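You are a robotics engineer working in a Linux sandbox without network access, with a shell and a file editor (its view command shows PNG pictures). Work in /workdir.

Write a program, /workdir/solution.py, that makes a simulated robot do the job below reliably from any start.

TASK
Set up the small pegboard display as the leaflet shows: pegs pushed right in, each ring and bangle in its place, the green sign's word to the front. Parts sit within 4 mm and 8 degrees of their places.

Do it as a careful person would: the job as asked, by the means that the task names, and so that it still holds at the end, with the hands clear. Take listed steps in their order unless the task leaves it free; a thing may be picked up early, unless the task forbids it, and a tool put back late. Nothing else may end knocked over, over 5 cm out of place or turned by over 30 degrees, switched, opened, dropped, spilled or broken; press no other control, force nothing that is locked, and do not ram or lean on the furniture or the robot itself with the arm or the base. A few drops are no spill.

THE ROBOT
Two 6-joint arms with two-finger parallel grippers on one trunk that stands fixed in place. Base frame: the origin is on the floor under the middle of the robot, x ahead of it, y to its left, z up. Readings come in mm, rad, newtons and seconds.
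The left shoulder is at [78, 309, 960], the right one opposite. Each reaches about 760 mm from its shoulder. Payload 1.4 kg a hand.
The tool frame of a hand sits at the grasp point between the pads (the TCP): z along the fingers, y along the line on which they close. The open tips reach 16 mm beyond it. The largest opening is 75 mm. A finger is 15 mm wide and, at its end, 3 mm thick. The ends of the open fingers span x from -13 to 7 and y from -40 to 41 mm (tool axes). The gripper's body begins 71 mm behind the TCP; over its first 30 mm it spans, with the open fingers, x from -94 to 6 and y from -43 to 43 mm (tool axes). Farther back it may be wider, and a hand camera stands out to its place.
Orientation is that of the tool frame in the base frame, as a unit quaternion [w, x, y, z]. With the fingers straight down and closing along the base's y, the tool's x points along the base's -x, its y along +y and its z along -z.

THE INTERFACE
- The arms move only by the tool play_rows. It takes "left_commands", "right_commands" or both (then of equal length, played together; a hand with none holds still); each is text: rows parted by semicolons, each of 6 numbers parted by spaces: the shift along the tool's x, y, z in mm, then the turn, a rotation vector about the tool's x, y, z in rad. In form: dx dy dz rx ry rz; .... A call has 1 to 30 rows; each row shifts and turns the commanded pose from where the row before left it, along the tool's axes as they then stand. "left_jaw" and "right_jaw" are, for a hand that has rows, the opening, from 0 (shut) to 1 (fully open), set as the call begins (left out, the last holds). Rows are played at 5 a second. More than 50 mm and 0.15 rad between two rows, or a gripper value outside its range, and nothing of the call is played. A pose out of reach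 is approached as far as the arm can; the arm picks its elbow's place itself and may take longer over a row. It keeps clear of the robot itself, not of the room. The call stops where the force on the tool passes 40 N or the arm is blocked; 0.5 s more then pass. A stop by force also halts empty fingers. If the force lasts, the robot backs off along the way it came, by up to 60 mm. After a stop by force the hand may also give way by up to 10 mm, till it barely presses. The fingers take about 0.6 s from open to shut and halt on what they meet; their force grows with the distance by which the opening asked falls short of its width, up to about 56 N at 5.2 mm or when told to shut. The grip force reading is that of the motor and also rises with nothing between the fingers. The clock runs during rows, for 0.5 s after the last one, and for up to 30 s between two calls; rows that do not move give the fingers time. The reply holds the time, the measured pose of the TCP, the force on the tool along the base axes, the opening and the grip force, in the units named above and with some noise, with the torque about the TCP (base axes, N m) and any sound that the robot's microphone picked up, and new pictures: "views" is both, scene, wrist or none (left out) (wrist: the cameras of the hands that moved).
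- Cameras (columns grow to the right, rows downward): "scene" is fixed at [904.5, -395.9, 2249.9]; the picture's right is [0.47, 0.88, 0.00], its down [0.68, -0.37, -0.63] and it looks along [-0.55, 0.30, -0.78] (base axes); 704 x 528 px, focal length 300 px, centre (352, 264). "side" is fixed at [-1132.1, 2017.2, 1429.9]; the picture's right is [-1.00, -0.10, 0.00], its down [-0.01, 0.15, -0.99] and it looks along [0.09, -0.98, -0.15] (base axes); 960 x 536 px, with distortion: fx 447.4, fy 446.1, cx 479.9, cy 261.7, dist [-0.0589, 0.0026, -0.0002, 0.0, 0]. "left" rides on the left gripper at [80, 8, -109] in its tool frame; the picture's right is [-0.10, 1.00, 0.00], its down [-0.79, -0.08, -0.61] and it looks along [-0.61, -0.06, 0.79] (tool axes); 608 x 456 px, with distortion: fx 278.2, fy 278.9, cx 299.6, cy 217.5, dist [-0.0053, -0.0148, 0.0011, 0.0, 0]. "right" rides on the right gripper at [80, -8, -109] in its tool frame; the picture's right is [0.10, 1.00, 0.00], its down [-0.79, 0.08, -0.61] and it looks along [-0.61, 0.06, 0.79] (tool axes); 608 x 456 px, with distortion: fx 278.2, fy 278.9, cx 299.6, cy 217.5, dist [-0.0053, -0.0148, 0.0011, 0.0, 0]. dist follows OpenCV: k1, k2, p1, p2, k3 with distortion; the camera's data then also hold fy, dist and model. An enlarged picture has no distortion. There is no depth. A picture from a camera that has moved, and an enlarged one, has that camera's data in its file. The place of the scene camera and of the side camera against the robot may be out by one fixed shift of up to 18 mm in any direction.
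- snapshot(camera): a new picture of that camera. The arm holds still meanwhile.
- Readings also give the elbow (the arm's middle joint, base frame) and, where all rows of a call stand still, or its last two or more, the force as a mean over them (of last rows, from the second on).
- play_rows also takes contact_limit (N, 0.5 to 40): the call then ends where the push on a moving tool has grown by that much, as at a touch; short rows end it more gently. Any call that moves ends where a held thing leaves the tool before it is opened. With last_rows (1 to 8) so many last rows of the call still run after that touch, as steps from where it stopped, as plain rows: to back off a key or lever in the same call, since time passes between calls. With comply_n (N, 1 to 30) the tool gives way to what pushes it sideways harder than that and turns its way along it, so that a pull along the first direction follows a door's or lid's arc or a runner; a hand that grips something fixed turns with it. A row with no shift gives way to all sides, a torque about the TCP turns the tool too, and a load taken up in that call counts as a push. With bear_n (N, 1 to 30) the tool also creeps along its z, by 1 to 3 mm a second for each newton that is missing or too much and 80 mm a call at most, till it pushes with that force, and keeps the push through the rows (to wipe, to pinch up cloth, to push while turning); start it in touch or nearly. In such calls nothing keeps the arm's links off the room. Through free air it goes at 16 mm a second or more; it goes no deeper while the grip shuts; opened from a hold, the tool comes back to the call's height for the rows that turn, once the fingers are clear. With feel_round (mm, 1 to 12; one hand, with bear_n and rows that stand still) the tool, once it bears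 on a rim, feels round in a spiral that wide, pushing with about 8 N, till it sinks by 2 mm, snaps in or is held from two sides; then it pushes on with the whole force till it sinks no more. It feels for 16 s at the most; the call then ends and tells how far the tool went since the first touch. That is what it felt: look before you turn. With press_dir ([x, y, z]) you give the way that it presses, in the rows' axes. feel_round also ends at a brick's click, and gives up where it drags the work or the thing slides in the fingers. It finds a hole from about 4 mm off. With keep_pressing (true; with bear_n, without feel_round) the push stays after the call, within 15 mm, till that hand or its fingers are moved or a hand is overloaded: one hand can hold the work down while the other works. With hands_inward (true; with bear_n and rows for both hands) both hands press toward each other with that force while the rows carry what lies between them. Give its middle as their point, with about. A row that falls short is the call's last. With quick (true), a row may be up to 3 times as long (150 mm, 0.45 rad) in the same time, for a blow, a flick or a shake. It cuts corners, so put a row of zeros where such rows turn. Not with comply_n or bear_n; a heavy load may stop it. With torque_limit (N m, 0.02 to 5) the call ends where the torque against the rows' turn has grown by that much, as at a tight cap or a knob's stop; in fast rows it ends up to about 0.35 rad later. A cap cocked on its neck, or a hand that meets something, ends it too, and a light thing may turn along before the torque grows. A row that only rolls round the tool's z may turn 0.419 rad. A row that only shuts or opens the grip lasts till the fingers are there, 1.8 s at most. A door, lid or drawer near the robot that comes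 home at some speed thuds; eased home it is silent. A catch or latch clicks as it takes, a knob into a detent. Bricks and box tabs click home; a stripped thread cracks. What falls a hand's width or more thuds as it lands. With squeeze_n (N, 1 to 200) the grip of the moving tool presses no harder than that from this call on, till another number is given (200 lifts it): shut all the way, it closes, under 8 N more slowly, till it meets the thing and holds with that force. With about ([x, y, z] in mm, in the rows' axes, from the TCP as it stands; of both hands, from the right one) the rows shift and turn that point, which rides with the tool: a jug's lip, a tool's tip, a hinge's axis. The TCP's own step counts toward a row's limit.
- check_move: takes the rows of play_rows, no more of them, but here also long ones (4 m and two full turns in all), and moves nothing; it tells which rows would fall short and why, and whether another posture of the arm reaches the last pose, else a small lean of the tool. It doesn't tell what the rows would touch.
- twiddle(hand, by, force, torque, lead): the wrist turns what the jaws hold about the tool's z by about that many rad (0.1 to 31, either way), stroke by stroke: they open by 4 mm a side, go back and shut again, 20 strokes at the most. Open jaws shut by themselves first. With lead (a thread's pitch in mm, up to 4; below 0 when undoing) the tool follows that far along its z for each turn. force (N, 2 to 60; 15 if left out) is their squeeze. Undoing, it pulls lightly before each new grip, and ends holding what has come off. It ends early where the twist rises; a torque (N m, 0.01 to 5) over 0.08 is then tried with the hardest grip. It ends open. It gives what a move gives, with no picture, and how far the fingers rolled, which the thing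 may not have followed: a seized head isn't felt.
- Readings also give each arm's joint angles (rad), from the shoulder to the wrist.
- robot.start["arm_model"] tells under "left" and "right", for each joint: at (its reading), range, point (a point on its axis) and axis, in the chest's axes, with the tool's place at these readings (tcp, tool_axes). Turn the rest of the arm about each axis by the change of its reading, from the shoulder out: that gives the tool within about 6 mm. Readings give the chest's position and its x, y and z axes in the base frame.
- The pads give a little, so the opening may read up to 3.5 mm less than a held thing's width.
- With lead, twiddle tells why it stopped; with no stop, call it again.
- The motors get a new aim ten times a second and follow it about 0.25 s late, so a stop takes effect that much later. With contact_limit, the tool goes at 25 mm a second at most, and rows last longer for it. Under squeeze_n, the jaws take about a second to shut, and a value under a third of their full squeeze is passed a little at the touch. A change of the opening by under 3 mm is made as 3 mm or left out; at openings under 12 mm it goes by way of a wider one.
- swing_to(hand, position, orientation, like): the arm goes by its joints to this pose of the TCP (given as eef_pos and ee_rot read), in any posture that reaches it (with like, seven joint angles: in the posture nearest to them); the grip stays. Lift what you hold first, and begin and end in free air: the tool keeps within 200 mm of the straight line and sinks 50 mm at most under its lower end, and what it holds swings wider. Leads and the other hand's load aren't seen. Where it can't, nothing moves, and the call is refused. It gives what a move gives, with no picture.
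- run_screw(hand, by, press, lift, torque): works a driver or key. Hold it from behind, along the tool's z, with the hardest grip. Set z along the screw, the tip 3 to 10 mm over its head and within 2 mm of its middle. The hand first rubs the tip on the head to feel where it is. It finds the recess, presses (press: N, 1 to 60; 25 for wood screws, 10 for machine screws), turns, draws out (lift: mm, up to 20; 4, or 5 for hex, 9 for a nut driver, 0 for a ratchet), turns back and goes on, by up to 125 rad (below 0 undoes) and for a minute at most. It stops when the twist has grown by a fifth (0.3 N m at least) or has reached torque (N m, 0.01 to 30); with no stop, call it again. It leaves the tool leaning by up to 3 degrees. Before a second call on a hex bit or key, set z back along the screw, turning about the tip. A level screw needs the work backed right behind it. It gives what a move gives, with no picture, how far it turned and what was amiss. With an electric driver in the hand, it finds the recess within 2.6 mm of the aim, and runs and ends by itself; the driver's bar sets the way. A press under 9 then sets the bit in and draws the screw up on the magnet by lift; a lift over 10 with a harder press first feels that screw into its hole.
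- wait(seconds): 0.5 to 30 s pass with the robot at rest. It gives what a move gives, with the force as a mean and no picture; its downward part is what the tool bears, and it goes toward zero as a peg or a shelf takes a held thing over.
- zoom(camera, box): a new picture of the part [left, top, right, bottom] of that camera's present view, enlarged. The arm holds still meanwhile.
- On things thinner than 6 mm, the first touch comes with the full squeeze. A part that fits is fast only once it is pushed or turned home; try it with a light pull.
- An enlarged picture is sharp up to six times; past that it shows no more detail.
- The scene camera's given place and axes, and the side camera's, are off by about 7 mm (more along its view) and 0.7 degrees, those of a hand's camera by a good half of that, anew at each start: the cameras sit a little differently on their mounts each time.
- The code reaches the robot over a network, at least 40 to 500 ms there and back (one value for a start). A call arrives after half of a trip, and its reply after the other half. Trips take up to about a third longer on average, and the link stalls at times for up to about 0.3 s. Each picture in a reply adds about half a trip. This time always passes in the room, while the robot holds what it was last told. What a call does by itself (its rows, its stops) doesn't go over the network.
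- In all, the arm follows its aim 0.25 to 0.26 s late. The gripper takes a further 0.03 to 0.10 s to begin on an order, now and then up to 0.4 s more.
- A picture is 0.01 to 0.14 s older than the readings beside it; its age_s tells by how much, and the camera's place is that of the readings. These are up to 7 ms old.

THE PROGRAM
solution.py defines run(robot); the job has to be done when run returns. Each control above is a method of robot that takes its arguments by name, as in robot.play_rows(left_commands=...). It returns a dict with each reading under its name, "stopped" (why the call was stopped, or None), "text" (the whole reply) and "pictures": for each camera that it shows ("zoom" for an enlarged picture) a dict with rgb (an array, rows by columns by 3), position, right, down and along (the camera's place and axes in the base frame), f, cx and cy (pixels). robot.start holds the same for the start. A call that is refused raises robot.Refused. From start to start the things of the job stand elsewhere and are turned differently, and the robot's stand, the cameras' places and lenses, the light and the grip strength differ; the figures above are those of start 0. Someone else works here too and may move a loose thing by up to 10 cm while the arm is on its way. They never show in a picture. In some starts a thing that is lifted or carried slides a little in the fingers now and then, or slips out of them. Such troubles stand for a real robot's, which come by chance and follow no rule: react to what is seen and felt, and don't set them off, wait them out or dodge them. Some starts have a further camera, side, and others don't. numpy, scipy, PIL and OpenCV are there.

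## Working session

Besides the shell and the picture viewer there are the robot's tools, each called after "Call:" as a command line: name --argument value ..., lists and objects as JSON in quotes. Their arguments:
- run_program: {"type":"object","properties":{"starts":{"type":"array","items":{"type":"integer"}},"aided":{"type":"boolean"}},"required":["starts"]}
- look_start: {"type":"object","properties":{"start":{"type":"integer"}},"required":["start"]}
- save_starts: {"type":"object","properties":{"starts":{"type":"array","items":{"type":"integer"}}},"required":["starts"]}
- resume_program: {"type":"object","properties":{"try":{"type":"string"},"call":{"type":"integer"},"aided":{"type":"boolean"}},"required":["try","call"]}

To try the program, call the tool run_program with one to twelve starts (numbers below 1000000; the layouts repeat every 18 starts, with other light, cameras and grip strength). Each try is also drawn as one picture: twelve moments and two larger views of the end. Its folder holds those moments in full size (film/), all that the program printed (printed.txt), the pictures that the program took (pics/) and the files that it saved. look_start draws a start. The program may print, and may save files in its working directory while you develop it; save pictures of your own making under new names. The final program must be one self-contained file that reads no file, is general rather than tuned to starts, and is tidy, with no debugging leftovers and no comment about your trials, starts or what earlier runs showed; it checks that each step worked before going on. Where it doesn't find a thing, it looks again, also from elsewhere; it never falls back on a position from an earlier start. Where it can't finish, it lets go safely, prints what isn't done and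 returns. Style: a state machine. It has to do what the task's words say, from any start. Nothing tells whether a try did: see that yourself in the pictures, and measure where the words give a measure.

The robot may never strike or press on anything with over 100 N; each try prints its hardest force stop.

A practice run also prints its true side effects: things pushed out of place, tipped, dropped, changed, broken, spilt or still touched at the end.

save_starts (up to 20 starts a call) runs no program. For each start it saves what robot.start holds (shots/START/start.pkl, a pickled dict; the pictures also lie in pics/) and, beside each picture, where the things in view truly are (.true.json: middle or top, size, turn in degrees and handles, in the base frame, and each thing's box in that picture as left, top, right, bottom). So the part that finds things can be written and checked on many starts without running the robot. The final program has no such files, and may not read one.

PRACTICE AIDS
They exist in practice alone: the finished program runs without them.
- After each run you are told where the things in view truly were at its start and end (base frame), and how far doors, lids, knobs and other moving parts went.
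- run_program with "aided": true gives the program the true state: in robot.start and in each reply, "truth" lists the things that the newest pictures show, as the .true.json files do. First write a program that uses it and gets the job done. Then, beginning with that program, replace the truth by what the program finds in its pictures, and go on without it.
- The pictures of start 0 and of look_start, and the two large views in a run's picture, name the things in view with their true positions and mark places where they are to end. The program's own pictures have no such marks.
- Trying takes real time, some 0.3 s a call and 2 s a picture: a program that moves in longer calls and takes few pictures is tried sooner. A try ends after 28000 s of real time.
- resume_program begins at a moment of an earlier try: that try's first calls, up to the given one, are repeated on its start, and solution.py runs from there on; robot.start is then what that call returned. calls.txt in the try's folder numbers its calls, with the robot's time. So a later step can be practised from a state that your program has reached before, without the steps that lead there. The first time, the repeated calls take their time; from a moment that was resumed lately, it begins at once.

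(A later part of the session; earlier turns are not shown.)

```bash
cd /workdir; cat dev/plan.py | head -420
```

```text
from find import *
from collections import Counter
#BEGIN


# ---------------------------------------------------------------- the things on the bench

SEAT = shift(8.25, 0, 106.5)
PEG_HOLES = [(3, 0), (3, 2), (2, 4), (0, 0), (0, 2), (0, 4)]
BANGLE_HOLES = {"orange": (0, 0), "teal": (0, 2), "pink": (0, 4), "purple": (2, 4)}
LYING = turn("y", 90)
SHELF_PLACE = shift(-35.5, 45, -44)
RECESSES = [shift(0, y, 28.5) for y in (36, -36)]
RING_PLACE = shift(z=10.0)
SIGN_PLACE = shift(z=125.8)


def peg_place(hole):
    return pose(p=HOLES[hole]) @ shift(x=-30.5) @ LYING


def bangle_place(colour):
    return pose(p=HOLES[BANGLE_HOLES[colour]]) @ shift(-35.5, 0, -25) @ LYING


class Thing:
    """A part of the kit. It rides on its carrier, which is an arm or another thing, or lies on the bench."""

    def __init__(self, kind, T):
        self.kind, self.carrier, self.local = kind, None, T
        self.shape, self.colour = KINDS[kind][:2]
        self.family = "bangle" if self.shape is BANGLE else kind
        self.grip, self.seen, self.failures = None, 0, 0
        # The grips that it has been held by, the places that it has lain at, and the tool poses that have missed it.
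        self.tried, self.visited, self.missed = Counter(), [], []

    @property
    def pose(self):
        return self.local if self.carrier is None else self.carrier.pose @ self.local

    @property
    def holder(self):
        return self.carrier if isinstance(self.carrier, Arm) else None

    @property
    def toppled(self):
        return self.kind != "peg" and self.carrier is None and self.pose[2, 2] < 0.7

    @property
    def righting(self):
        """Whether the thing has fallen over, or is held as it was taken up after that."""
        return self.toppled or (self.holder is not None and self.grip in RIGHTING.get(self.family, ()))

    def put(self, T, carrier=None):
        self.carrier, self.local = carrier, T if carrier is None else inv(carrier.pose) @ T

    def held_by(self):
        """The grip as it has been measured."""
        grip = self.grip
        return Grip(inv(self.local) @ turn("x", grip.cant), grip.opening, grip.width, places=grip.places, cant=grip.cant)

    def solids(self, T=None):
        T = self.pose if T is None else T
        slices = {"peg": [(0, 7.2, 39), (-35, 9, 4)], "cone": [(-14, 14, 10), (5, 11.6, 9), (19, 6.5, 5)]}
        if self.kind in slices:
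            return [Can(T @ shift(z=z), (r, r, h)) for z, r, h in slices[self.kind]]
        return [(Can if isinstance(self.shape, Turned) else Box)(T, self.shape.half)]

    def screens(self):
        """Solids that follow the thing's outline closely."""
        if self.kind == "cone":
            return [Can(self.pose @ shift(z=z), (r, r, 8)) for z, r in ((-16, 13.5), (0, 8.7), (16, 5.5))]
        if self.kind == "peg":
            return self.solids()
        if isinstance(self.shape, Turned):
            return [Can(self.pose, self.shape.half).bored(self.shape.bore)]
        return [Box(self.pose, self.shape.half - 1)]

    def balls(self, T=None):
        T = self.pose if T is None else T
        return Box(T, self.shape.half).balls(max(self.shape.half.min(), self.shape.half.max() / 7, 9.0))

    def likes(self, step=15):
        """Turns that leave the thing as it is."""
        if isinstance(self.shape, Turned):
            return np.array([turn("z", a) for a in range(0, 360, step)])
        return np.array([FLAT, turn("z", 180)] if self.kind in ("board", "shelf") else [FLAT])


class Clutter:
    """Unknown things beside the mat: a flat-topped mound, steep-sided or sloping, over a mask of the bench."""
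    ORIGIN = np.array([100.0, -700.0])
    GRID = ground(100, 1100, -700, 700, 4.0, TABLE)

    def __init__(self, mask, height, slope):
        inside, outside = (cv2.distanceTransform(np.uint8(m), cv2.DIST_L2, 5) * 4 for m in (mask, ~mask))
        self.away, self.top, self.slope = np.minimum(outside, 1e3) - inside, TABLE + height, np.radians(slope)
        self.low, self.high = np.array([0, -2e3, 0]), np.array([2e3, 2e3, self.top])

    def distance(self, points):
        cell = np.clip(((points[..., :2] - self.ORIGIN) / 4).round().astype(int), 0, np.array(self.away.shape) - 1)
        side = self.away[cell[..., 0], cell[..., 1]] * np.sin(self.slope) + (points[..., 2] - TABLE) * np.cos(self.slope)
        return np.maximum(side, points[..., 2] - self.top)


class Bench:
    """What is known of the work place. The things are listed in the order in which they are mounted."""

    def __init__(self, things, views):
        self.things = things
        self.foot, self.board, self.shelf, self.sign = (self.all(k)[0] for k in ("foot", "board", "shelf", "sign"))
        self.put_in_order()
        self.racked = B = self.board.pose
        self.rack = Box(moved(turn("z", yaw_of(B)), [*apply(B, [0, 0, -100])[:2], TABLE + 20]), (44, 63, 21))
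        self.cradle = self.cradle_under([peg.pose for peg in self.all("peg")])
        mat = votes(matted, Clutter.GRID, views, self.screens()) > 0.3
        for solid in self.solids(clutter=False):
            mat |= solid.distance(Clutter.GRID + 8 * UP) < (22 if solid.half.max() > 60 else 12)
        rest = cv2.morphologyEx(np.uint8(~mat), cv2.MORPH_OPEN, np.ones((4, 4), np.uint8))
        patches = cv2.connectedComponents(cv2.erode(1 - rest, np.ones((3, 3), np.uint8)), connectivity=4)[1]
        bench = patches == patches[tuple(np.int32((self.foot.pose[:2, 3] - Clutter.ORIGIN) / 4))]
        rest = cv2.dilate(np.uint8(bench), np.ones((3, 3), np.uint8)) == 0
        behind = Clutter.GRID[..., 0] > self.foot.pose[0, 3] + 70
        self.clutter = [Clutter(rest, 28, 90), Clutter(rest & behind, 230, 65)]

    def put_in_order(self):
        """The pegs nearest the display go first, before the upper ones hang over them."""
        pegs = sorted(self.all("peg"), key=lambda peg: -peg.pose[:2, 3] @ (1, 0.35))
        cones, rings = (sorted(self.all(kind), key=lambda thing: -thing.pose[1, 3]) for kind in ("cone", "ring"))
        self.things = [self.foot, self.board, *pegs, self.shelf, *cones, *rings, *self.all("bangle"), self.sign]

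    @staticmethod
    def cradle_under(pegs):
        axis = unit(np.median([T[:3, 2] for T in pegs], 0) * [1, 1, 0])
        frame = turn("z", np.degrees(np.arctan2(axis[1], axis[0])))
        places = apply(inv(frame), [T[:3, 3] for T in pegs])
        middle = [np.median(places[:, 0]) - 4, (places[:, 1].min() + places[:, 1].max()) / 2, TABLE + 8]
        return Box(frame @ pose(p=middle), (22, max(np.ptp(places[:, 1]) / 2 + 24, 115), 8))

    def all(self, family):
        return [t for t in self.things if t.family == family]

    def riders(self, thing):
        """The thing with all that rides on it."""
        return [thing] + [r for t in self.things if t.carrier is thing for r in self.riders(t)]

    def solids(self, *without, clutter=True):
        """All obstacles but for some things, their riders and what the hands hold."""
        skip = [r for t in list(without) + [t for t in self.things if t.holder] for r in self.riders(t)]
        found = [s for t in self.things if t not in skip for s in t.solids()]
        return found + [self.rack, self.cradle] + (self.clutter if clutter else [])

    def screens(self, *without, size=60):
        """The robot's platform and the things from some size on, which may hide something from a camera."""
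        return [PLATFORM] + [s for t in self.things if t not in without and t.shape.half.max() > size for s in t.screens()]


# ---------------------------------------------------------------- ways to hold the things

FINGER = np.array([(6, -71), (6, 16), (-7, 16), (-21, -10), (-40, -34), (-63, -52)], float)


def section(pitch, depth):
    """Of a leaning finger: the height over the TCP and the extent of its cut at a depth above its lowest point."""
    x, _, z = apply(hand(0, pitch), np.insert(FINGER, 1, 0, axis=1)).T
    low = int(np.argmin(z))
    back = np.interp(z[low] + depth, z[low::-1], x[low::-1])
    front = np.interp(z[low] + depth, z[low:], x[low:])
    return z[low] + depth, max(back, x[low] - 16), front


class Grip:
    """A pose of the tool in a thing's frame, the opening to come with, the width to expect, and a cost.

    The cant is the turn (degrees) about the tool's x that the pads give to the thing as they shut."""

    def __init__(self, T, opening, width, cost=0.0, picks=True, places=True, squeeze=200, cant=0.0):
        self.pose, self.opening, self.width, self.cost = T, opening, width, cost
        self.picks, self.places, self.squeeze, self.cant = picks, places, squeeze, cant

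    def shut(self):
        return Grip(self.pose @ turn("x", -self.cant), self.opening, self.width, self.cost)


def pinch(point, heading, pitch, depth):
    """The tool pose whose pads are centred on a point and reach by the depth below it."""
    height, back, front = section(pitch, depth)
    return pose(p=point) @ turn("z", heading) @ shift(-(back + front) / 2, 0, -height) @ hand(0, pitch)


def shoving(heading, pitch, roll):
    """The tool pose, in a cone's frame, with the tips of the shut fingers in front of its base and just over the shelf."""
    tips = apply(hand(0, pitch, roll), [(x, y, 16) for x in (-7, 6) for y in (-3, 3)])
    return turn("z", heading) @ shift(-19 - tips[:, 0].max(), -tips[:, 1].mean(), -17.8 - tips[:, 2].min()) @ hand(0, pitch, roll)


def slot_depth(pitch):
    """How deep a leaning finger goes into the foot's slot before it comes near the walls."""
    return max(d for d in np.arange(3, 10, 0.25) if np.ptp(section(pitch, d)[1:]) < 15.2)


GRIPS = {
    "foot": [Grip(pinch((8.25, y, 17), h, p, slot_depth(p)), 34, 19.3, 0.6 + abs(p - 30) / 60)
             for y in (-140.3, 140.3) for h in (0, 180) for p in (0, 15, 30, 45, 52)]
    + [Grip(pinch((x, y, 11), h, p, 9), width + 12, width, abs(y) / 200 + abs(p - 30) / 60)
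       for x, width in ((-31.8, 61.4), (40.1, 44.8)) for y in (0, -50, 50, -95, 95) for h in (-90, 90) for p in (15, 30, 45)],
    "board": [Grip(shift(0, y * side, 103.5) @ hand(-90 * side, p), 50, 18, (y / 35) ** 2 + abs(p - 45) / 40, side > 0)
              for side in (1, -1)
              for y, p in [(y, p) for y in (0, 12, 24, 36) for p in (30, 40, 48, 55)] + [(24, 62), (36, 62), (46, 69)]],
    "sign": [Grip(pinch((0, y * np.sign(h), 10), h, p, 12), 48, 31.5, abs(y) / 60 + abs(p - 35) / 50)
             for y in (0, -22, -44) for h in (-90, 90) for p in (0, 20, 35, 45, 52)]
    + [Grip(pinch((0, y, 22 - depth), h, p, depth), 40, 31.5, 4 - depth / 5, places=False)
       for y in (0, -56, 56) for h in (-90, 90) for p in (10, 40) for depth in (2.2, 4.5)],
    "shelf": [Grip(pinch((0, y, 1), -90, p, 6.5), 64, 50, abs(y) / 100 + abs(p - 20) / 60, places=False)
              for y in (0, -45, 45) for p in (-15, 0, 20, 40)]
    + [Grip(pinch((0, y, 4), -90, p, 4), 57, 50, 3.0, places=False) for y in (0, -62, 62) for p in (0, 30)]
    + [Grip(shift(-8, 0, 0) @ hand(h, 90, r) @ shift(z=-8), 34, 17, abs(h) / 50, picks=False)
       for h in (0, -15, 15, -30, 30, -45, 45) for r in (-90, 90)]
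    + [Grip(shift(-4, 63, 0) @ hand(h, 90, r) @ shift(z=-10), 34, 17, 1.0, picks=False)
       for h in (-75, -55, -35) for r in (-90, 90)],
    "peg": [Grip(inv(LYING) @ pinch((31.5, 0, 0), h, p, 7), 22, 9.8, abs(p) / 25 + h / 60, places=False)
            for h, p in [(0, p) for p in (-20, -10, 0, 10, 20, 30, 40)] + [(180, 10), (180, 35)]]
    + [Grip(shift(z=-34.5) @ turn("y", a) @ shift(z=-8), 30, 18, abs(a + 22) / 50, picks=False) for a in (-10, -21, -32, -43, -54)],
    "cone": [Grip(pinch((0, 0, -14.5), 0, p, 4.5), 40, 28, abs(abs(p) - 36) / 100) for p in (-41, -39, -36, -30, -20, 15, 30, 44)]
    + [Grip(pinch((0, 0, z + 3), 0, p, 3), 34, 21 - 0.54 * z, 1.5 + z / 8, places=False, squeeze=20)
       for z, p in ((-6, 44), (-6, 50), (0, 40), (0, 47), (0, 54), (6, 44), (6, 51), (6, 58), (10, 61))],
    "ring": [Grip(pinch((0, 0, 0), 0, p, 3.2), 33, 22.7, (p + 38) / 50) for p in (-38, -36, -33, -30)]
    + [Grip(pinch((0, 0, 0), 0, p, 3.2), 36, 22.7, abs(p - 22) / 40 + max(p - 30, 0) / 10, places=False)
       for p in (-12, 0, 12, 22, 30, 37, 45)],
    "bangle": [Grip(pinch((0, y, 0), 0, p, 5), 22, 6, abs(p - 15) / 50, cant=np.sign(y) * (3.3 + p / 8))
               for y in (-34, 34) for p in (-15, 0, 15, 30, 42, 49)],
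}
# The finger tips just in front of a peg's head.
PRESSING = [Grip(shift(z=-14) @ g.pose, g.opening, 0, g.cost) for g in GRIPS["peg"] if g.places]
SHOVING = [Grip(shoving(h, p, r), 0, 0, abs(h) / 30 + abs(p - 50) / 30 + 1.5 * (r == 0))
           for h in (0, -15, 15, -30, 30) for p in (38, 50, 62, 74) for r in (0, -90, 90)]
# For things that have fallen over.
RIGHTING = {
    "sign": [Grip(turn("y", a) @ pinch((0, y, 6), h, p, 10), width + 16, width, abs(p - 20) / 50, places=False)
             for a, width in ((90, 44.6), (180, 31.5), (270, 44.6)) for y in (-50, 50) for h in (-90, 90) for p in (0, 20, 40)],
    "shelf": [Grip(turn("y", 180) @ g.pose, g.opening, g.width, g.cost, places=False) if g.picks else g for g in GRIPS["shelf"]],
    "cone": [Grip(shift(z=-16) @ hand(0, p) @ shift(z=-10), 40, 27.5, places=False) for p in (-69, -63, -57, 64, 70, 76)],
    "ring": [Grip(hand(0, p) @ shift(z=-12), 36, 22.7, places=False) for p in (-80, -70, 70, 80, 90)],
}
# Round things that are being righted are let go leaning on their rims, by these angles, and then fall upright.
LEANS = {"cone": (-24, -18, 18, 24), "ring": (-48, -38, 38, 48)}
ABOVE = [(0, 0, 24), (0, 0, 58)]
BACK = [(30, 0, 0), (48, 0, 22)]


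class Station:
    """Where a thing lies or is to go: its poses, and the shifts by which it leaves them, the nearest first.

    The empty hand leaves by the hovers: each goes back along the fingers, toward the robot, and up.
    A thing that is put in aslant also passes through a tilt. Fine work needs some bend (rad) of the elbow."""

    def __init__(self, poses, way, hovers=ABOVE, costs=0.0, tilt=None, bend=0.0):
        self.poses, self.way, self.hovers, self.bend = np.reshape(poses, (-1, 4, 4)), np.array(way, float), hovers, bend
        self.costs, self.tilts = costs + np.zeros(len(self.poses)), [] if tilt is None else [tilt]
        self.on_bench = self.poses[0, 2, 3] < TABLE + 50

    def stops(self, tool):
        """All poses through which a tool passes, its pose at the station first."""
        return np.array([tool, *self.backed(tool)] + [T @ tool for T in [pose(p=d) for d in self.way] + self.tilts])

    def backed(self, tool):
        """Tool poses drawn back from the thing."""
        poses = np.array([tool] * len(self.hovers))
        for T, (back, near, up) in zip(poses, self.hovers):
            T[..., :3, 3] += [-near, 0, up] - back * T[..., :3, 2]
        return poses


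def lying(thing, T=None):
    """The station from which a thing is picked up."""
    T = thing.pose if T is None else T
    if thing.kind == "peg":
        place = np.maximum(T[:3, 3], [-np.inf, -np.inf, TABLE + 9.5])
        return Station(moved(turn("z", np.degrees(np.arctan2(T[1, 2], T[0, 2]))) @ LYING, place), [20 * UP, 55 * UP])
    if thing.kind == "board":
        return Station(T @ thing.likes(), [42 * UP, 52 * UP], [(0, 0, 34), (0, 10, 50)])
    return Station(T @ thing.likes(), [20 * UP, 60 * UP])


def resting(thing, T):
    """The station at which a thing is set down at T."""
    station = lying(thing, T)
    if not thing.righting or thing.kind not in LEANS:
        return station
    rims = [(shift(np.sign(a) * thing.shape.r[0], 0, thing.shape.z[0]), a) for a in LEANS[thing.kind]]
    return Station([station.poses @ rim @ turn("y", a) @ inv(rim) for rim, a in rims], station.way)


def side_of(T):
    """1 if the display at T is turned so that the left arm reaches along its top, -1 if the right arm does."""
    return 1 if yaw_of(T) > -14 else -1


def destination(thing, T, board):
    """The station of a thing's place T in a display whose board has the given pose."""
    front, up = -board[:3, 0], board[:3, 2]
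    if thing.kind == "board":
        tilt = T @ shift(z=-82) @ turn("x", -3 * side_of(T)) @ turn("y", -10) @ shift(z=117) @ inv(T)
        return Station(T, [38 * up, 50 * up + 25 * front], [(0, 0, 32), (10, 20, 42)], tilt=tilt)
    if thing.kind == "sign":
        tilt = T @ shift(z=-4) @ turn("y", -13) @ shift(z=22) @ inv(T)
        return Station(T, [20 * up, 28 * up + 20 * front], [(0, 0, 20), (10, 6, 30)], tilt=tilt)
    poses, costs = T @ thing.likes(5 if thing.holder or thing.kind == "ring" else 15), 0.0
    if thing.kind == "ring" and T[2, 3] < TABLE + 50:
        return Station(T @ thing.likes(), [26 * UP, 60 * UP], [(0, 0, 34), (0, 0, 60)], bend=0.85)
    if thing.kind == "ring":
        # The ring comes from the middle of the shelf, where no peg hides the cone from the camera.
        inward = board[:3, 1] * np.sign((SHELF_PLACE - inv(board) @ T)[1, 3])
        return Station(poses, [23.5 * up, 25 * up + 32 * front + 22 * inward], BACK, bend=0.85)
    if thing.family == "bangle":
        # A peg droops in its hole, and so does what hangs on it.
        poses = shift(*T[:3, 3] - UP) @ pose(rot(-0.05 * board[:3, 1])) @ shift(*-T[:3, 3]) @ poses
        poses = np.vstack([poses, poses @ turn("x", 180)])
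    if thing.kind == "shelf":
        # A level hand is hard to come by, so the shelf may come down with its front edge a little higher.
        tilts, edge = np.array([0, 3, 6]), pose(board[:3, :3], T[:3, 3] - 25 * front)
        poses, costs = np.vstack([edge @ turn("y", a) @ inv(edge) @ poses for a in tilts]), np.repeat(tilts / 10, 2)
    way = {"peg": [(22, 0), (36, 14)], "shelf": [(0, 14), (14, 45)], "cone": [(0, 9), (32, 11)],
           "bangle": [(0, 9), (52, 10)]}[thing.family]
    return Station(poses, [a * front + b * up for a, b in way], BACK, costs, bend=0.85)


def picking(bench, thing):
    """The grips for taking a thing from the bench; a cone that has its ring on is only taken by its base."""
    return [g for g in GRIPS[thing.family] if g.picks and (g.places or len(bench.riders(thing)) == 1)]


def source(bench, thing):
    """The station from which a thing is taken, and the grips for that."""
    if thing.toppled:
        return lying(thing), RIGHTING[thing.family]
    if thing.carrier is None:
        return lying(thing), picking(bench, thing)
    # The pads level a shelf that droops.
    T = pose(bench.board.pose[:3, :3], thing.pose[:3, 3] + UP) if thing.kind == "shelf" else thing.pose
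    station = destination(thing, T, bench.board.pose)
    return station, [g for g in GRIPS[thing.family] if g.places or station.on_bench]


def stretch(q):
    """Cost of a nearly straight elbow, with which small moves turn out badly."""
    return 5 * np.maximum(1.05 - q[..., 2], 0) + 1.2 * np.maximum(1.35 - q[..., 2], 0)


def rate(arm, grips, station, solids, ease=0.0):
    """Cost of each grip (rows) at each pose of a station (columns); infinite where it cannot be used.

    With an ease of 1 no margins are left."""
    tools = station.poses[None] @ np.array([g.pose for g in grips])[:, None]
    costs = np.full(tools.shape[:2], np.inf)
    index = np.argwhere(arm.room(arm.solve(tools)) > 0.03 * (1 - ease))
    if not len(index):
        return costs
    tools = tools[tuple(index.T)]
    stops = station.stops(tools)
    q = arm.solve(stops)
    room = arm.room(q).min(0) + 0.035 * ease
    screens = [PLATFORM] + [solid for solid in solids if type(solid) is Box and solid.half.max() > 115]
    blind = hidden((stops[1] @ arm.mount)[:, :3, 3], station.poses[index[:, 1], :3, 3] + [-15, 0, 8], screens)
    good = (room > 0.02) & (np.abs(q - q[0]).max((0, 2)) < 0.75) & (q[0, :, 2] > station.bend - 0.25 * ease ** 2)
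    for opening in {g.opening for g in grips}:
        alike = np.flatnonzero(good & (np.array([g.opening for g in grips])[index[:, 0]] == opening))
        for chosen in (alike[k:k + 120] for k in range(0, len(alike), 120)):
            free = arm.clearance(q[:, chosen], solids, opening, np.zeros((0, 4))) + 2.5 * ease
            tight = 2.5 / np.maximum(free[0] + 1.5, 0.1) + 4 / np.maximum(free[1:].min(0) + 1.5, 0.1)
            cost = 0.08 / room[chosen] + tight + 0.15 * np.abs(q[0, chosen, 5]) + stretch(q[0, chosen]) + blind[chosen]
            costs[tuple(index[chosen].T)] = np.where(free.min(0) > 0.5, cost, np.inf)
    return costs + station.costs + np.array([g.cost for g in grips])[:, None]


# ---------------------------------------------------------------- from hand to hand

def ball_gap(a, r, b, s):
    """Least distance between two sets of spheres (..., n, 3)."""
    square = (a ** 2).sum(-1)[..., None] + (b ** 2).sum(-1)[..., None, :] - 2 * a @ np.swapaxes(b, -1, -2)
    return (np.sqrt(np.maximum(square, 0)) - r[:, None] - s).min((-1, -2))


def hands_gap(gap, other_gap, other):
    """Least distance between two hands with these openings; other is the second one's pose in the first one's frame."""
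    a, b = hand_balls(gap), hand_balls(other_gap)
    return ball_gap(a[:, :3], a[:, 3], apply(other, b[:, :3]), b[:, 3])


def easy_postures(arm):
    """Joint angles with much room that have the tool over the middle of the bench."""
    q = np.random.default_rng(0).uniform(LOW + 0.25, HIGH - 0.25, (600000, 6)) * [0.6, 1, 1, 1, 1, 1]
    p = np.vstack([forward(arm.base, part)[:, :3, 3].copy() for part in np.split(q, 60)])
    q = q[np.all((p > [250, -170, 860]) & (p < [480, 170, 1080]), 1)]
    return q[arm.room(q) > 0.2]


def upright_postures(arm, grip, ys):
    """Joint angles that hold the board upright over the bench."""
    poses = [moved(turn("z", yaw), [x, y, z]) for x in range(320, 600, 40) for y in ys for z in (915, 945)
             for yaw in range(0, 360, 10)]
    q = arm.solve(np.array(poses) @ grip.pose)
    return q[arm.room(q) > 0.1]


def meeting(giver, first, second, thing, solids):
    """The best way for the other hand to take a thing by the second grip: cost, the giver's posture, the thing's like."""
    taker, best = giver.other, (np.inf, None, None)
    mine, theirs = hand_balls(first.opening), hand_balls(second.opening)
    postures = upright_postures(giver, first, range(-160, 161, 40)) if thing.kind == "board" else giver.postures
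    tools = forward(giver.base, postures)
    for like in thing.likes()[::2 if thing.kind == "peg" else 1]:
        rel = inv(first.pose) @ like @ second.pose
        moments = [(first.width, second.opening, rel @ shift(z=-d)) for d in (0, 12, 25, 55)]
        moments += [(first.opening, second.width, shift(z=d) @ rel) for d in (0, 12, 25, 55)]
        apart = min(hands_gap(*moment) for moment in moments)
        if apart < 2.5:
            continue
        stops = np.array([tools @ rel, tools @ rel @ shift(z=-55)])
        q = taker.solve(stops)
```

```bash
cd /workdir; cat dev/plan.py | tail -n +421
```

```text
        room = np.minimum(taker.room(q).min(0), giver.room(giver.solve(tools @ shift(z=-55))))
        cost = 0.15 / np.maximum(room, 1e-3) + 8 / apart + (tools[:, 2, 3] - 860) / 300 + np.abs(tools[:, 0, 3] - 380) / 300
        order = np.argsort(cost)[:150]
        order = order[(room[order] > 0.1) & (cost[order] < best[0])]
        if not len(order):
            continue
        load = thing.balls(inv(first.pose))
        free = np.minimum(giver.clearance(postures[order], solids, first.opening, load),
                          taker.clearance(q[:, order], solids, second.opening, load[:0]).min(0))
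        a, r = arm_balls(giver.base, postures[order], mine)
        b, s = arm_balls(taker.base, q[0, order], theirs)
        n = len(LINKS)
        free = np.minimum(free, np.minimum(ball_gap(a[:, :n], r[:n], b, s), ball_gap(a, r, b[:, :n], s[:n])) - 15)
        if np.any(free > 22):
            k = order[np.argmax(free > 22)]
            best = (cost[k], postures[k], like)
    return best


# ---------------------------------------------------------------- planning a transfer

class Transfer:
    """Ways to bring a thing to a station: directly, from hand to hand, or by setting it down in between.

    The solids are those of the moment; later are those that will be there when it goes on from a rest."""

    def __init__(self, bench, arms, thing, goal, later=None, ease=0.0, final=True):
        self.bench, self.arms, self.thing, self.goal, self.ease, self.final = bench, arms, thing, goal, ease, final
        self.solids = bench.solids(thing)
        self.later = self.solids if later is None else later
        self.known = {}

    def placing(self, arm, grips):
        fit = [[g.places or self.goal.on_bench] for g in grips]
        grips = [g.shut() if self.final else g for g in grips]
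        return np.where(fit, rate(arm, grips, self.goal, self.later, self.ease), np.inf)

    def handing(self, arm, grip):
        """The best handover to a grip that places the thing: cost, the giver's posture, the taker's grip, its like."""
        seconds = [g for g in GRIPS[self.thing.family] if (self.thing.righting if g.picks else self.final)]
        if arm not in self.known:
            self.known[arm] = self.placing(arm.other, seconds).min(1) + self.wear(arm.other, seconds) if seconds else []
        costs, best = self.known[arm], (np.inf, None, None, None)
        for k in np.argsort(costs):
            if costs[k] + 1.5 < best[0]:
                cost, posture, like = meeting(arm, grip, seconds[k], self.thing, self.later)
                if cost + costs[k] < best[0]:
                    best = (cost + costs[k], posture, seconds[k], like)
        return best

    def wear(self, arm, grips):
        """Grips that have been tried on the thing give way to others."""
        return np.array([0.5 * self.thing.tried[arm, grip] for grip in grips])

    def onward(self, arm, grips, spent):
        """Cost of finishing from each grip without setting the thing down; hopeless ones are left out."""
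        costs = self.placing(arm, grips).min(1)
        for k in np.argsort(spent):
            if np.isinf(costs[k]) and spent[k] + 3 < np.min(spent + costs):
                costs[k] = self.handing(arm, grips[k])[0] + 1
        return costs

    def going_on(self, poses, solids):
        """For each of some poses on the bench: the cost of taking the thing up there, and that of also mounting it."""
        stations, grips = [lying(self.thing, T) for T in poses], picking(self.bench, self.thing)
        station = Station([s.poses for s in stations], stations[0].way, stations[0].hovers)
        picks = [rate(arm, grips, station, solids).reshape(len(grips), len(poses), -1).min(2) for arm in self.arms]
        whole = [costs + self.onward(arm, grips, costs.min(1))[:, None] for arm, costs in zip(self.arms, picks)]
        return np.min(picks, (0, 1)), np.min(whole, (0, 1))

    def by_rest(self, keep_out=None):
        """The transfer to a free place on the bench; each place has the cost of going on from there.

        A place from which it cannot go on, or at which it cannot stay, may still bring it nearer to a good one.
        Places at which it has been before give way to others."""
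        thing, foot = self.thing, self.bench.foot.pose
        spots = free_spots(thing, self.solids + self.later + (keep_out or []), foot)
        if not spots:
            raise Trouble("there is no free place for the %s" % thing.kind)

        def distances(poses, places):
            return np.linalg.norm(np.array(poses)[:, None, :3, 3] - np.reshape(places, (-1, 3)), axis=2)

        def staleness(poses):
            return 3.0 * np.sum(distances(poses, thing.visited) < 35, 1)

        def detour(poses, costs):
            return 7 + staleness(poses) + np.min(costs + distances(poses, np.array(spots)[:, :3, 3]) / 60, 1)

        def transfer(poses, costs):
            stations = [resting(thing, T) for T in poses]
            rests = Station([s.poses for s in stations], stations[0].way, costs=np.repeat(costs, len(stations[0].poses)))
            return Transfer(self.bench, self.arms, thing, rests, ease=self.ease, final=False)

        picks, costs = self.going_on(spots, self.later)
        costs = np.minimum(costs + staleness(spots), picks + detour(spots, np.minimum(costs + staleness(spots), 25)))
        if keep_out:
            passing = free_spots(thing, self.solids, foot)
            picks, relays = transfer(spots, costs).going_on(passing, self.solids)
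            spots, costs = spots + passing, np.r_[costs, np.minimum(relays + 4 + staleness(passing), picks + 9 + detour(passing, costs))]
        return transfer(spots, costs)

    def least_cost(self):
        """The cost of mounting the thing from the best of all free places on the bench."""
        spots = free_spots(self.thing, self.later, self.bench.foot.pose)
        return self.going_on(spots, self.later)[1].min() if spots else np.inf

    def can_take(self):
        start, grips = source(self.bench, self.thing)
        return any(np.isfinite(rate(arm, grips, start, self.solids, self.ease).min()) for arm in self.arms)

    def pick(self):
        """The best first grip: cost, arm, grip and the number of the thing's pose."""
        (start, grips), best = source(self.bench, self.thing), (np.inf, None, None, None)
        tools = start.poses[None] @ np.array([g.pose for g in grips])[:, None]
        misses = sum(np.all(np.abs(tools - T)[..., :3, :] < [0.45, 0.45, 0.45, 20], (-1, -2)) for T in self.thing.missed)
        for arm in self.arms:
            picks = rate(arm, grips, start, self.solids, self.ease) + 4 * misses
            spent = picks.min(1) + self.wear(arm, grips)
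            if np.isinf(spent.min()) or any(t.holder is arm for t in self.bench.things):
                continue
            costs = spent + self.onward(arm, grips, spent)
            k = int(np.argmin(costs))
            if costs[k] < best[0]:
                best = (costs[k], arm, grips[k], int(picks[k].argmin()))
        return best


def free_spots(thing, solids, foot):
    """Poses on the free mat, spread over the part of the bench that the arms reach."""
    way, height = (LYING, 9.0) if thing.kind == "peg" else (FLAT, KINDS[thing.kind][2][0][1])
    yaws = {"sign": (90, 65, 115, 0, 180), "shelf": (90, 45, 135, 0), "peg": (0,)}.get(thing.kind, (0,))
    grid = ground(230, 720, -460, 480, 14.0, TABLE + height).reshape(-1, 3)
    spots = []
    for yaw in yaws:
        balls = thing.balls(turn("z", yaw) @ way)
        free = least_distance(grid[:, None] + balls[:, :3], balls[:, 3], solids)
        ahead = Box(foot @ shift(x=-160), (110, 130, 100)).distance(grid) < 0
        cost = np.where(free > 9, 40 / np.maximum(free, 1) + ahead + np.linalg.norm(grid - thing.pose[:3, 3], axis=1) / 500, np.inf)
        spacing = min(41, np.sqrt(1.3 * np.isfinite(cost).sum() * len(yaws)) + 1)
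        for _ in range(100 // len(yaws)):
            k = int(np.argmin(cost))
            if np.isinf(cost[k]):
                break
            spots.append(moved(turn("z", yaw) @ way, grid[k]))
            cost[np.linalg.norm(grid - grid[k], axis=1) < spacing] = np.inf
    return sorted(spots, key=lambda T: T[1, 3])


# ---------------------------------------------------------------- where the foot has to stand

RIM = np.array([(x, y, 0) for x in np.linspace(-62.5, 62.5, 9) for y in np.linspace(-150, 150, 21)
                if abs(x) > 62 or abs(y) > 149])
# The cost of moving a thing aside, and the cost of taking it up from which on it counts as shut in.
BOTHER, SHUT_IN = {"sign": 2.5, "shelf": 2.0, "peg": 5.0}, 3.5


def spot_of(T):
    return np.array([T[0, 3], T[1, 3], yaw_of(T)])


def standing(spots):
    """Poses of the foot at spots (x, y, yaw in degrees)."""
    x, y, a = np.moveaxis(np.asarray(spots, float), -1, 0)
    c, s, o = np.cos(np.radians(a)), np.sin(np.radians(a)), 0 * a
    return np.stack([c, -s, o, x, s, c, o, y, o, o, o + 1, o + TABLE + 17, o, o, o, o + 1], -1).reshape(a.shape + (4, 4))


def spot_gap(a, b):
    return np.r_[b[:2] - a[:2], (b[2] - a[2] + 180) % 360 - 180]


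def sweep(a, b):
    """Spots on the straight way from a to b, both included."""
    way = spot_gap(a, b)
    return a + np.linspace(0, way, int(max(np.linalg.norm(way[:2]) / 8, abs(way[2]) / 3)) + 2)


def drifted(F):
    """Where the foot may get to while the board is worked into its slot."""
    return F @ shift(-11, 8 * side_of(F)) @ turn("z", 1.5 * side_of(F))


def display(bench, F):
    """The things in the leaflet's order, each with its place when the foot stands at F."""
    B = F @ SEAT
    return ([(bench.board, B)] + [(peg, B @ peg_place(hole)) for peg, hole in zip(bench.all("peg"), PEG_HOLES)]
            + [(bench.shelf, B @ SHELF_PLACE)]
            + [(cone, B @ SHELF_PLACE @ T) for cone, T in zip(bench.all("cone"), RECESSES)]
            + [(ring, B @ SHELF_PLACE @ T @ RING_PLACE) for ring, T in zip(bench.all("ring"), RECESSES)]
            + [(t, B @ bangle_place(t.kind)) for t in bench.all("bangle")] + [(bench.sign, B @ SIGN_PLACE)])


def board_grips(bench, arm):
    """The grips by which an arm has the board, or can lift it from its rack, or else can take it over."""
    if bench.board.holder is arm:
        return [bench.board.held_by()]
    costs = rate(arm, GRIPS["board"], lying(bench.board), []).min(1)
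    lifting = [g for g, cost in zip(GRIPS["board"], costs) if g.picks and np.isfinite(cost)]
    return lifting if lifting and not bench.board.holder else [g for g in GRIPS["board"] if not g.picks]


def later(bench, feet, thing, gone=()):
    """The solids that will be there when a thing's turn comes, for some poses that the foot may then have."""
    earlier = bench.things[:bench.things.index(thing)]
    mounted = [(t, T) for F in feet for t, T in [(bench.foot, F)] + display(bench, F) if t in earlier]
    return [s for t, T in mounted for s in t.solids(T)] + bench.solids(thing, *earlier, *gone)


def taking(bench, arms, F, thing, gone=()):
    """Cost of taking a thing up when its turn comes, if the board is put into the foot at F."""
    solids = later(bench, [F, drifted(F)], thing, gone)
    return min(rate(arm, source(bench, thing)[1], lying(thing), solids).min() for arm in arms)


def awkwardness(bench, arms, F, gone=()):
    """Cost of building the display with the foot at F: for the parts that are hard to mount and those it shuts in."""
    total, loose = 0.0, bench.things[2:]
    hard = [bench.board, bench.shelf, *bench.all("cone"), *bench.all("ring"), bench.all("bangle")[-1], bench.sign]
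    for thing in hard[::-1]:
        grips, users, feet = [g.shut() for g in GRIPS[thing.family] if g.places], arms, [F, drifted(F)]
        if thing is bench.board:
            users, feet = [arm for arm in arms if arm.sign == side_of(F)], [F]
            grips = board_grips(bench, users[0])
        costs = []
        for S in feet:
            station, solids = destination(thing, dict(display(bench, S))[thing], S @ SEAT), later(bench, [S], thing, loose)
            costs.append(min(rate(arm, grips, station, solids).min() for arm in users))
        cost = min(max(costs), 8 if thing.kind == "ring" else np.inf)
        total += cost * {"board": 1.0, "sign": 1.0, "ring": 0.25}.get(thing.kind, 0.6)
        if np.isinf(total):
            return total
    for thing in loose:
        if thing not in gone and Box(F, FOOT.half).distance(thing.pose[:3, 3]) < 130:
            total += BOTHER.get(thing.kind, 1.2) * np.clip((taking(bench, arms, F, thing, gone) - 1.5) / (SHUT_IN - 1.5), 0, 1)
    return total


def reach_costs(bench, lead, spots):
    """For many spots of the foot: how near sign, board, cone and shelf are to the limits of the arms' reach."""
    total, F = np.zeros(len(spots)), standing(spots[0])
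    for thing, T, grips, users in (
            (bench.sign, SIGN_PLACE, GRIPS["sign"], [lead]), (bench.board, FLAT, board_grips(bench, lead), [lead]),
            (bench.all("cone")[0], SHELF_PLACE @ RECESSES[lead.sign > 0], GRIPS["cone"][:2], [lead]),
            (bench.shelf, SHELF_PLACE, GRIPS["shelf"], [lead, lead.other])):
        station, left = destination(thing, F @ SEAT @ T, F @ SEAT), np.isfinite(total)
        grips = [g for g in grips if g.places]
        tools = station.poses[None] @ np.array([g.pose for g in grips])[:, None]
        stops = (standing(spots[left]) @ inv(F))[:, None, None, None] @ station.stops(tools)[[0, 1, -2, -1]]
        costs = []
        for arm in users:
            q = arm.solve(stops)
            room = slack(q - arm.offset).min(1) - 0.04
            cost = 0.12 / np.abs(room) + stretch(q[:, 0]) + station.costs + np.array([[g.cost] for g in grips])
            costs.append(np.where(room > 0, cost, np.inf).min((1, 2), initial=np.inf))
        total[left] += np.min(costs, 0)
    return total


def in_the_way(bench, gaps, margin, gone=()):
    """Cost of clearing each of many ways of the foot, and which ways each thing blocks.

    gaps tells the distances of the ways from a list of solids."""
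    fixed = gaps([bench.rack, bench.cradle] + bench.clutter[:1] + bench.board.solids())
    cost = np.where(fixed > margin - 4, 6 / np.maximum(fixed, 1), np.inf)
    blockers = {}
    for thing in bench.things[2:]:
        if thing not in gone:
            gap = gaps(thing.solids())
            blockers[thing] = gap < margin
            cost += np.where(gap < margin, BOTHER.get(thing.kind, 1.2), 0.3 * (gap < 20))
    return cost, blockers


def rim_gaps(ways):
    """Gives the least distances from some solids that the foot has on each of some ways of spots."""
    T = standing(ways)
    points = (RIM @ np.swapaxes(T[..., :3, :3], -1, -2) + T[..., None, :3, 3] - 11 * UP).reshape(len(ways), -1, 3)
    return lambda solids: least_distance(points, np.zeros(points.shape[1]), solids)


def slide_gaps(start, goals):
    return rim_gaps(start + (goals - start)[:, None] * np.linspace(0.15, 1, 7)[:, None])


def turning_place(bench, here):
    """The best spot for turning the foot round, and the things that are in the way of that."""
    spots = np.array([(x, y, here[2]) for x in np.arange(500, 680, 6.0) for y in here[1] + np.arange(-150, 151, 10.0)])
    middles, slides = standing(spots)[:, None, :3, 3] - 11 * UP, slide_gaps(here, spots)

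    def gaps(solids):
        return np.minimum(slides(solids), np.min([s.distance(middles)[:, 0] for s in solids], 0) - np.hypot(62.5, 150))

    cost, blockers = in_the_way(bench, gaps, 12)
    cost += np.linalg.norm(spots[:, :2] - here[:2], axis=1) / 150 + np.abs(spots[:, 0] - 560) / 60
    k = int(np.argmin(cost))
    if np.isinf(cost[k]):
        raise Trouble("there is no room to turn the foot round")
    return spots[k], [t for t in blockers if blockers[t][k]]


def foot_plan(bench, lead, reluctance):
    """The spots through which to slide the foot so that an arm can take the lead in building the display.

    There are none if sliding gains less than the reluctance; where no place will do, the result is None."""
    arms, start = [lead, lead.other], spot_of(bench.foot.pose)
    corners, gone = [], []
    if abs(start[2]) > 75:
        centre, gone = turning_place(bench, start)
        start = np.r_[centre[:2], 24.0 * lead.sign]
        corners = [centre, start]
    goals = np.array([(x, y, a * lead.sign) for x in np.arange(476, 680, 8.0) for y in start[1] + np.arange(-135, 136, 15.0)
                      for a in np.arange(-4, 45, 4.0) if side_of(turn("z", a * lead.sign)) == lead.sign])
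    reach = np.concatenate([reach_costs(bench, lead, part) for part in np.array_split(goals, 20)])
    if np.isinf(reach).all():
        return None
    goals, reach = goals[np.isfinite(reach)], reach[np.isfinite(reach)]
    cost, blockers = in_the_way(bench, slide_gaps(start, goals), 10, gone)
    cost += np.linalg.norm((goals - start) / [150, 150, 60], axis=1)
    best, promise = (np.inf if corners else awkwardness(bench, arms, bench.foot.pose) - reluctance, []), cost + reach
    for _ in range(45):
        if np.isinf(promise.min(initial=np.inf)):
            break
        k = int(np.argmin(promise))
        moved_off = gone + [t for t in blockers if blockers[t][k]]
        total = cost[k] + awkwardness(bench, arms, standing(goals[k]), moved_off)
        best = min(best, (total, corners + [goals[k]]), key=lambda b: b[0])
        # The next trials go elsewhere, the more so the worse this one is.
        nearness = np.exp(-np.sum(((goals - goals[k]) / [14, 28, 6]) ** 2, 1))
        promise += nearness * (0.3 + (min(total - best[0], 3) if np.isfinite(total) else 3))
        promise[k] = np.inf
    return best[1] if np.isfinite(best[0]) else None


def stroke(bench, arms, way):
    """The arm and grip that slide the foot farthest along a way of spots, and how many of the spots that takes."""
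    solids, grips, feet = bench.solids(bench.foot), GRIPS["foot"], standing(way)
    best = (np.inf, None, None, 0)
    for arm in [a for a in arms if not any(t.holder is a for t in bench.things)]:
        starts = rate(arm, grips, Station(feet[0], [0 * UP]), solids)[:, 0]
        for grip, cost in zip(grips, starts):
            if np.isinf(cost):
                continue
            tools = feet @ grip.pose
            q = arm.solve(np.array([tools, shift(z=26) @ tools, shift(z=58) @ tools]))
            room = arm.room(q).min(0)
            good = (room > 0.04) & (arm.clearance(q, solids, grip.opening).min(0) > 4)
            good[1:] &= np.abs(np.diff(q[0], axis=0)).max(1) < 0.25
            n = int(np.argmin(np.r_[good, False]))
            if n > 1:
                cost += 0.08 / room[:n].min() + (2 + 5 * (1 - n / len(way))) * (n < len(way))
                best = min(best, (cost, arm, grip, n), key=lambda b: b[0])
    return best[1:]
```

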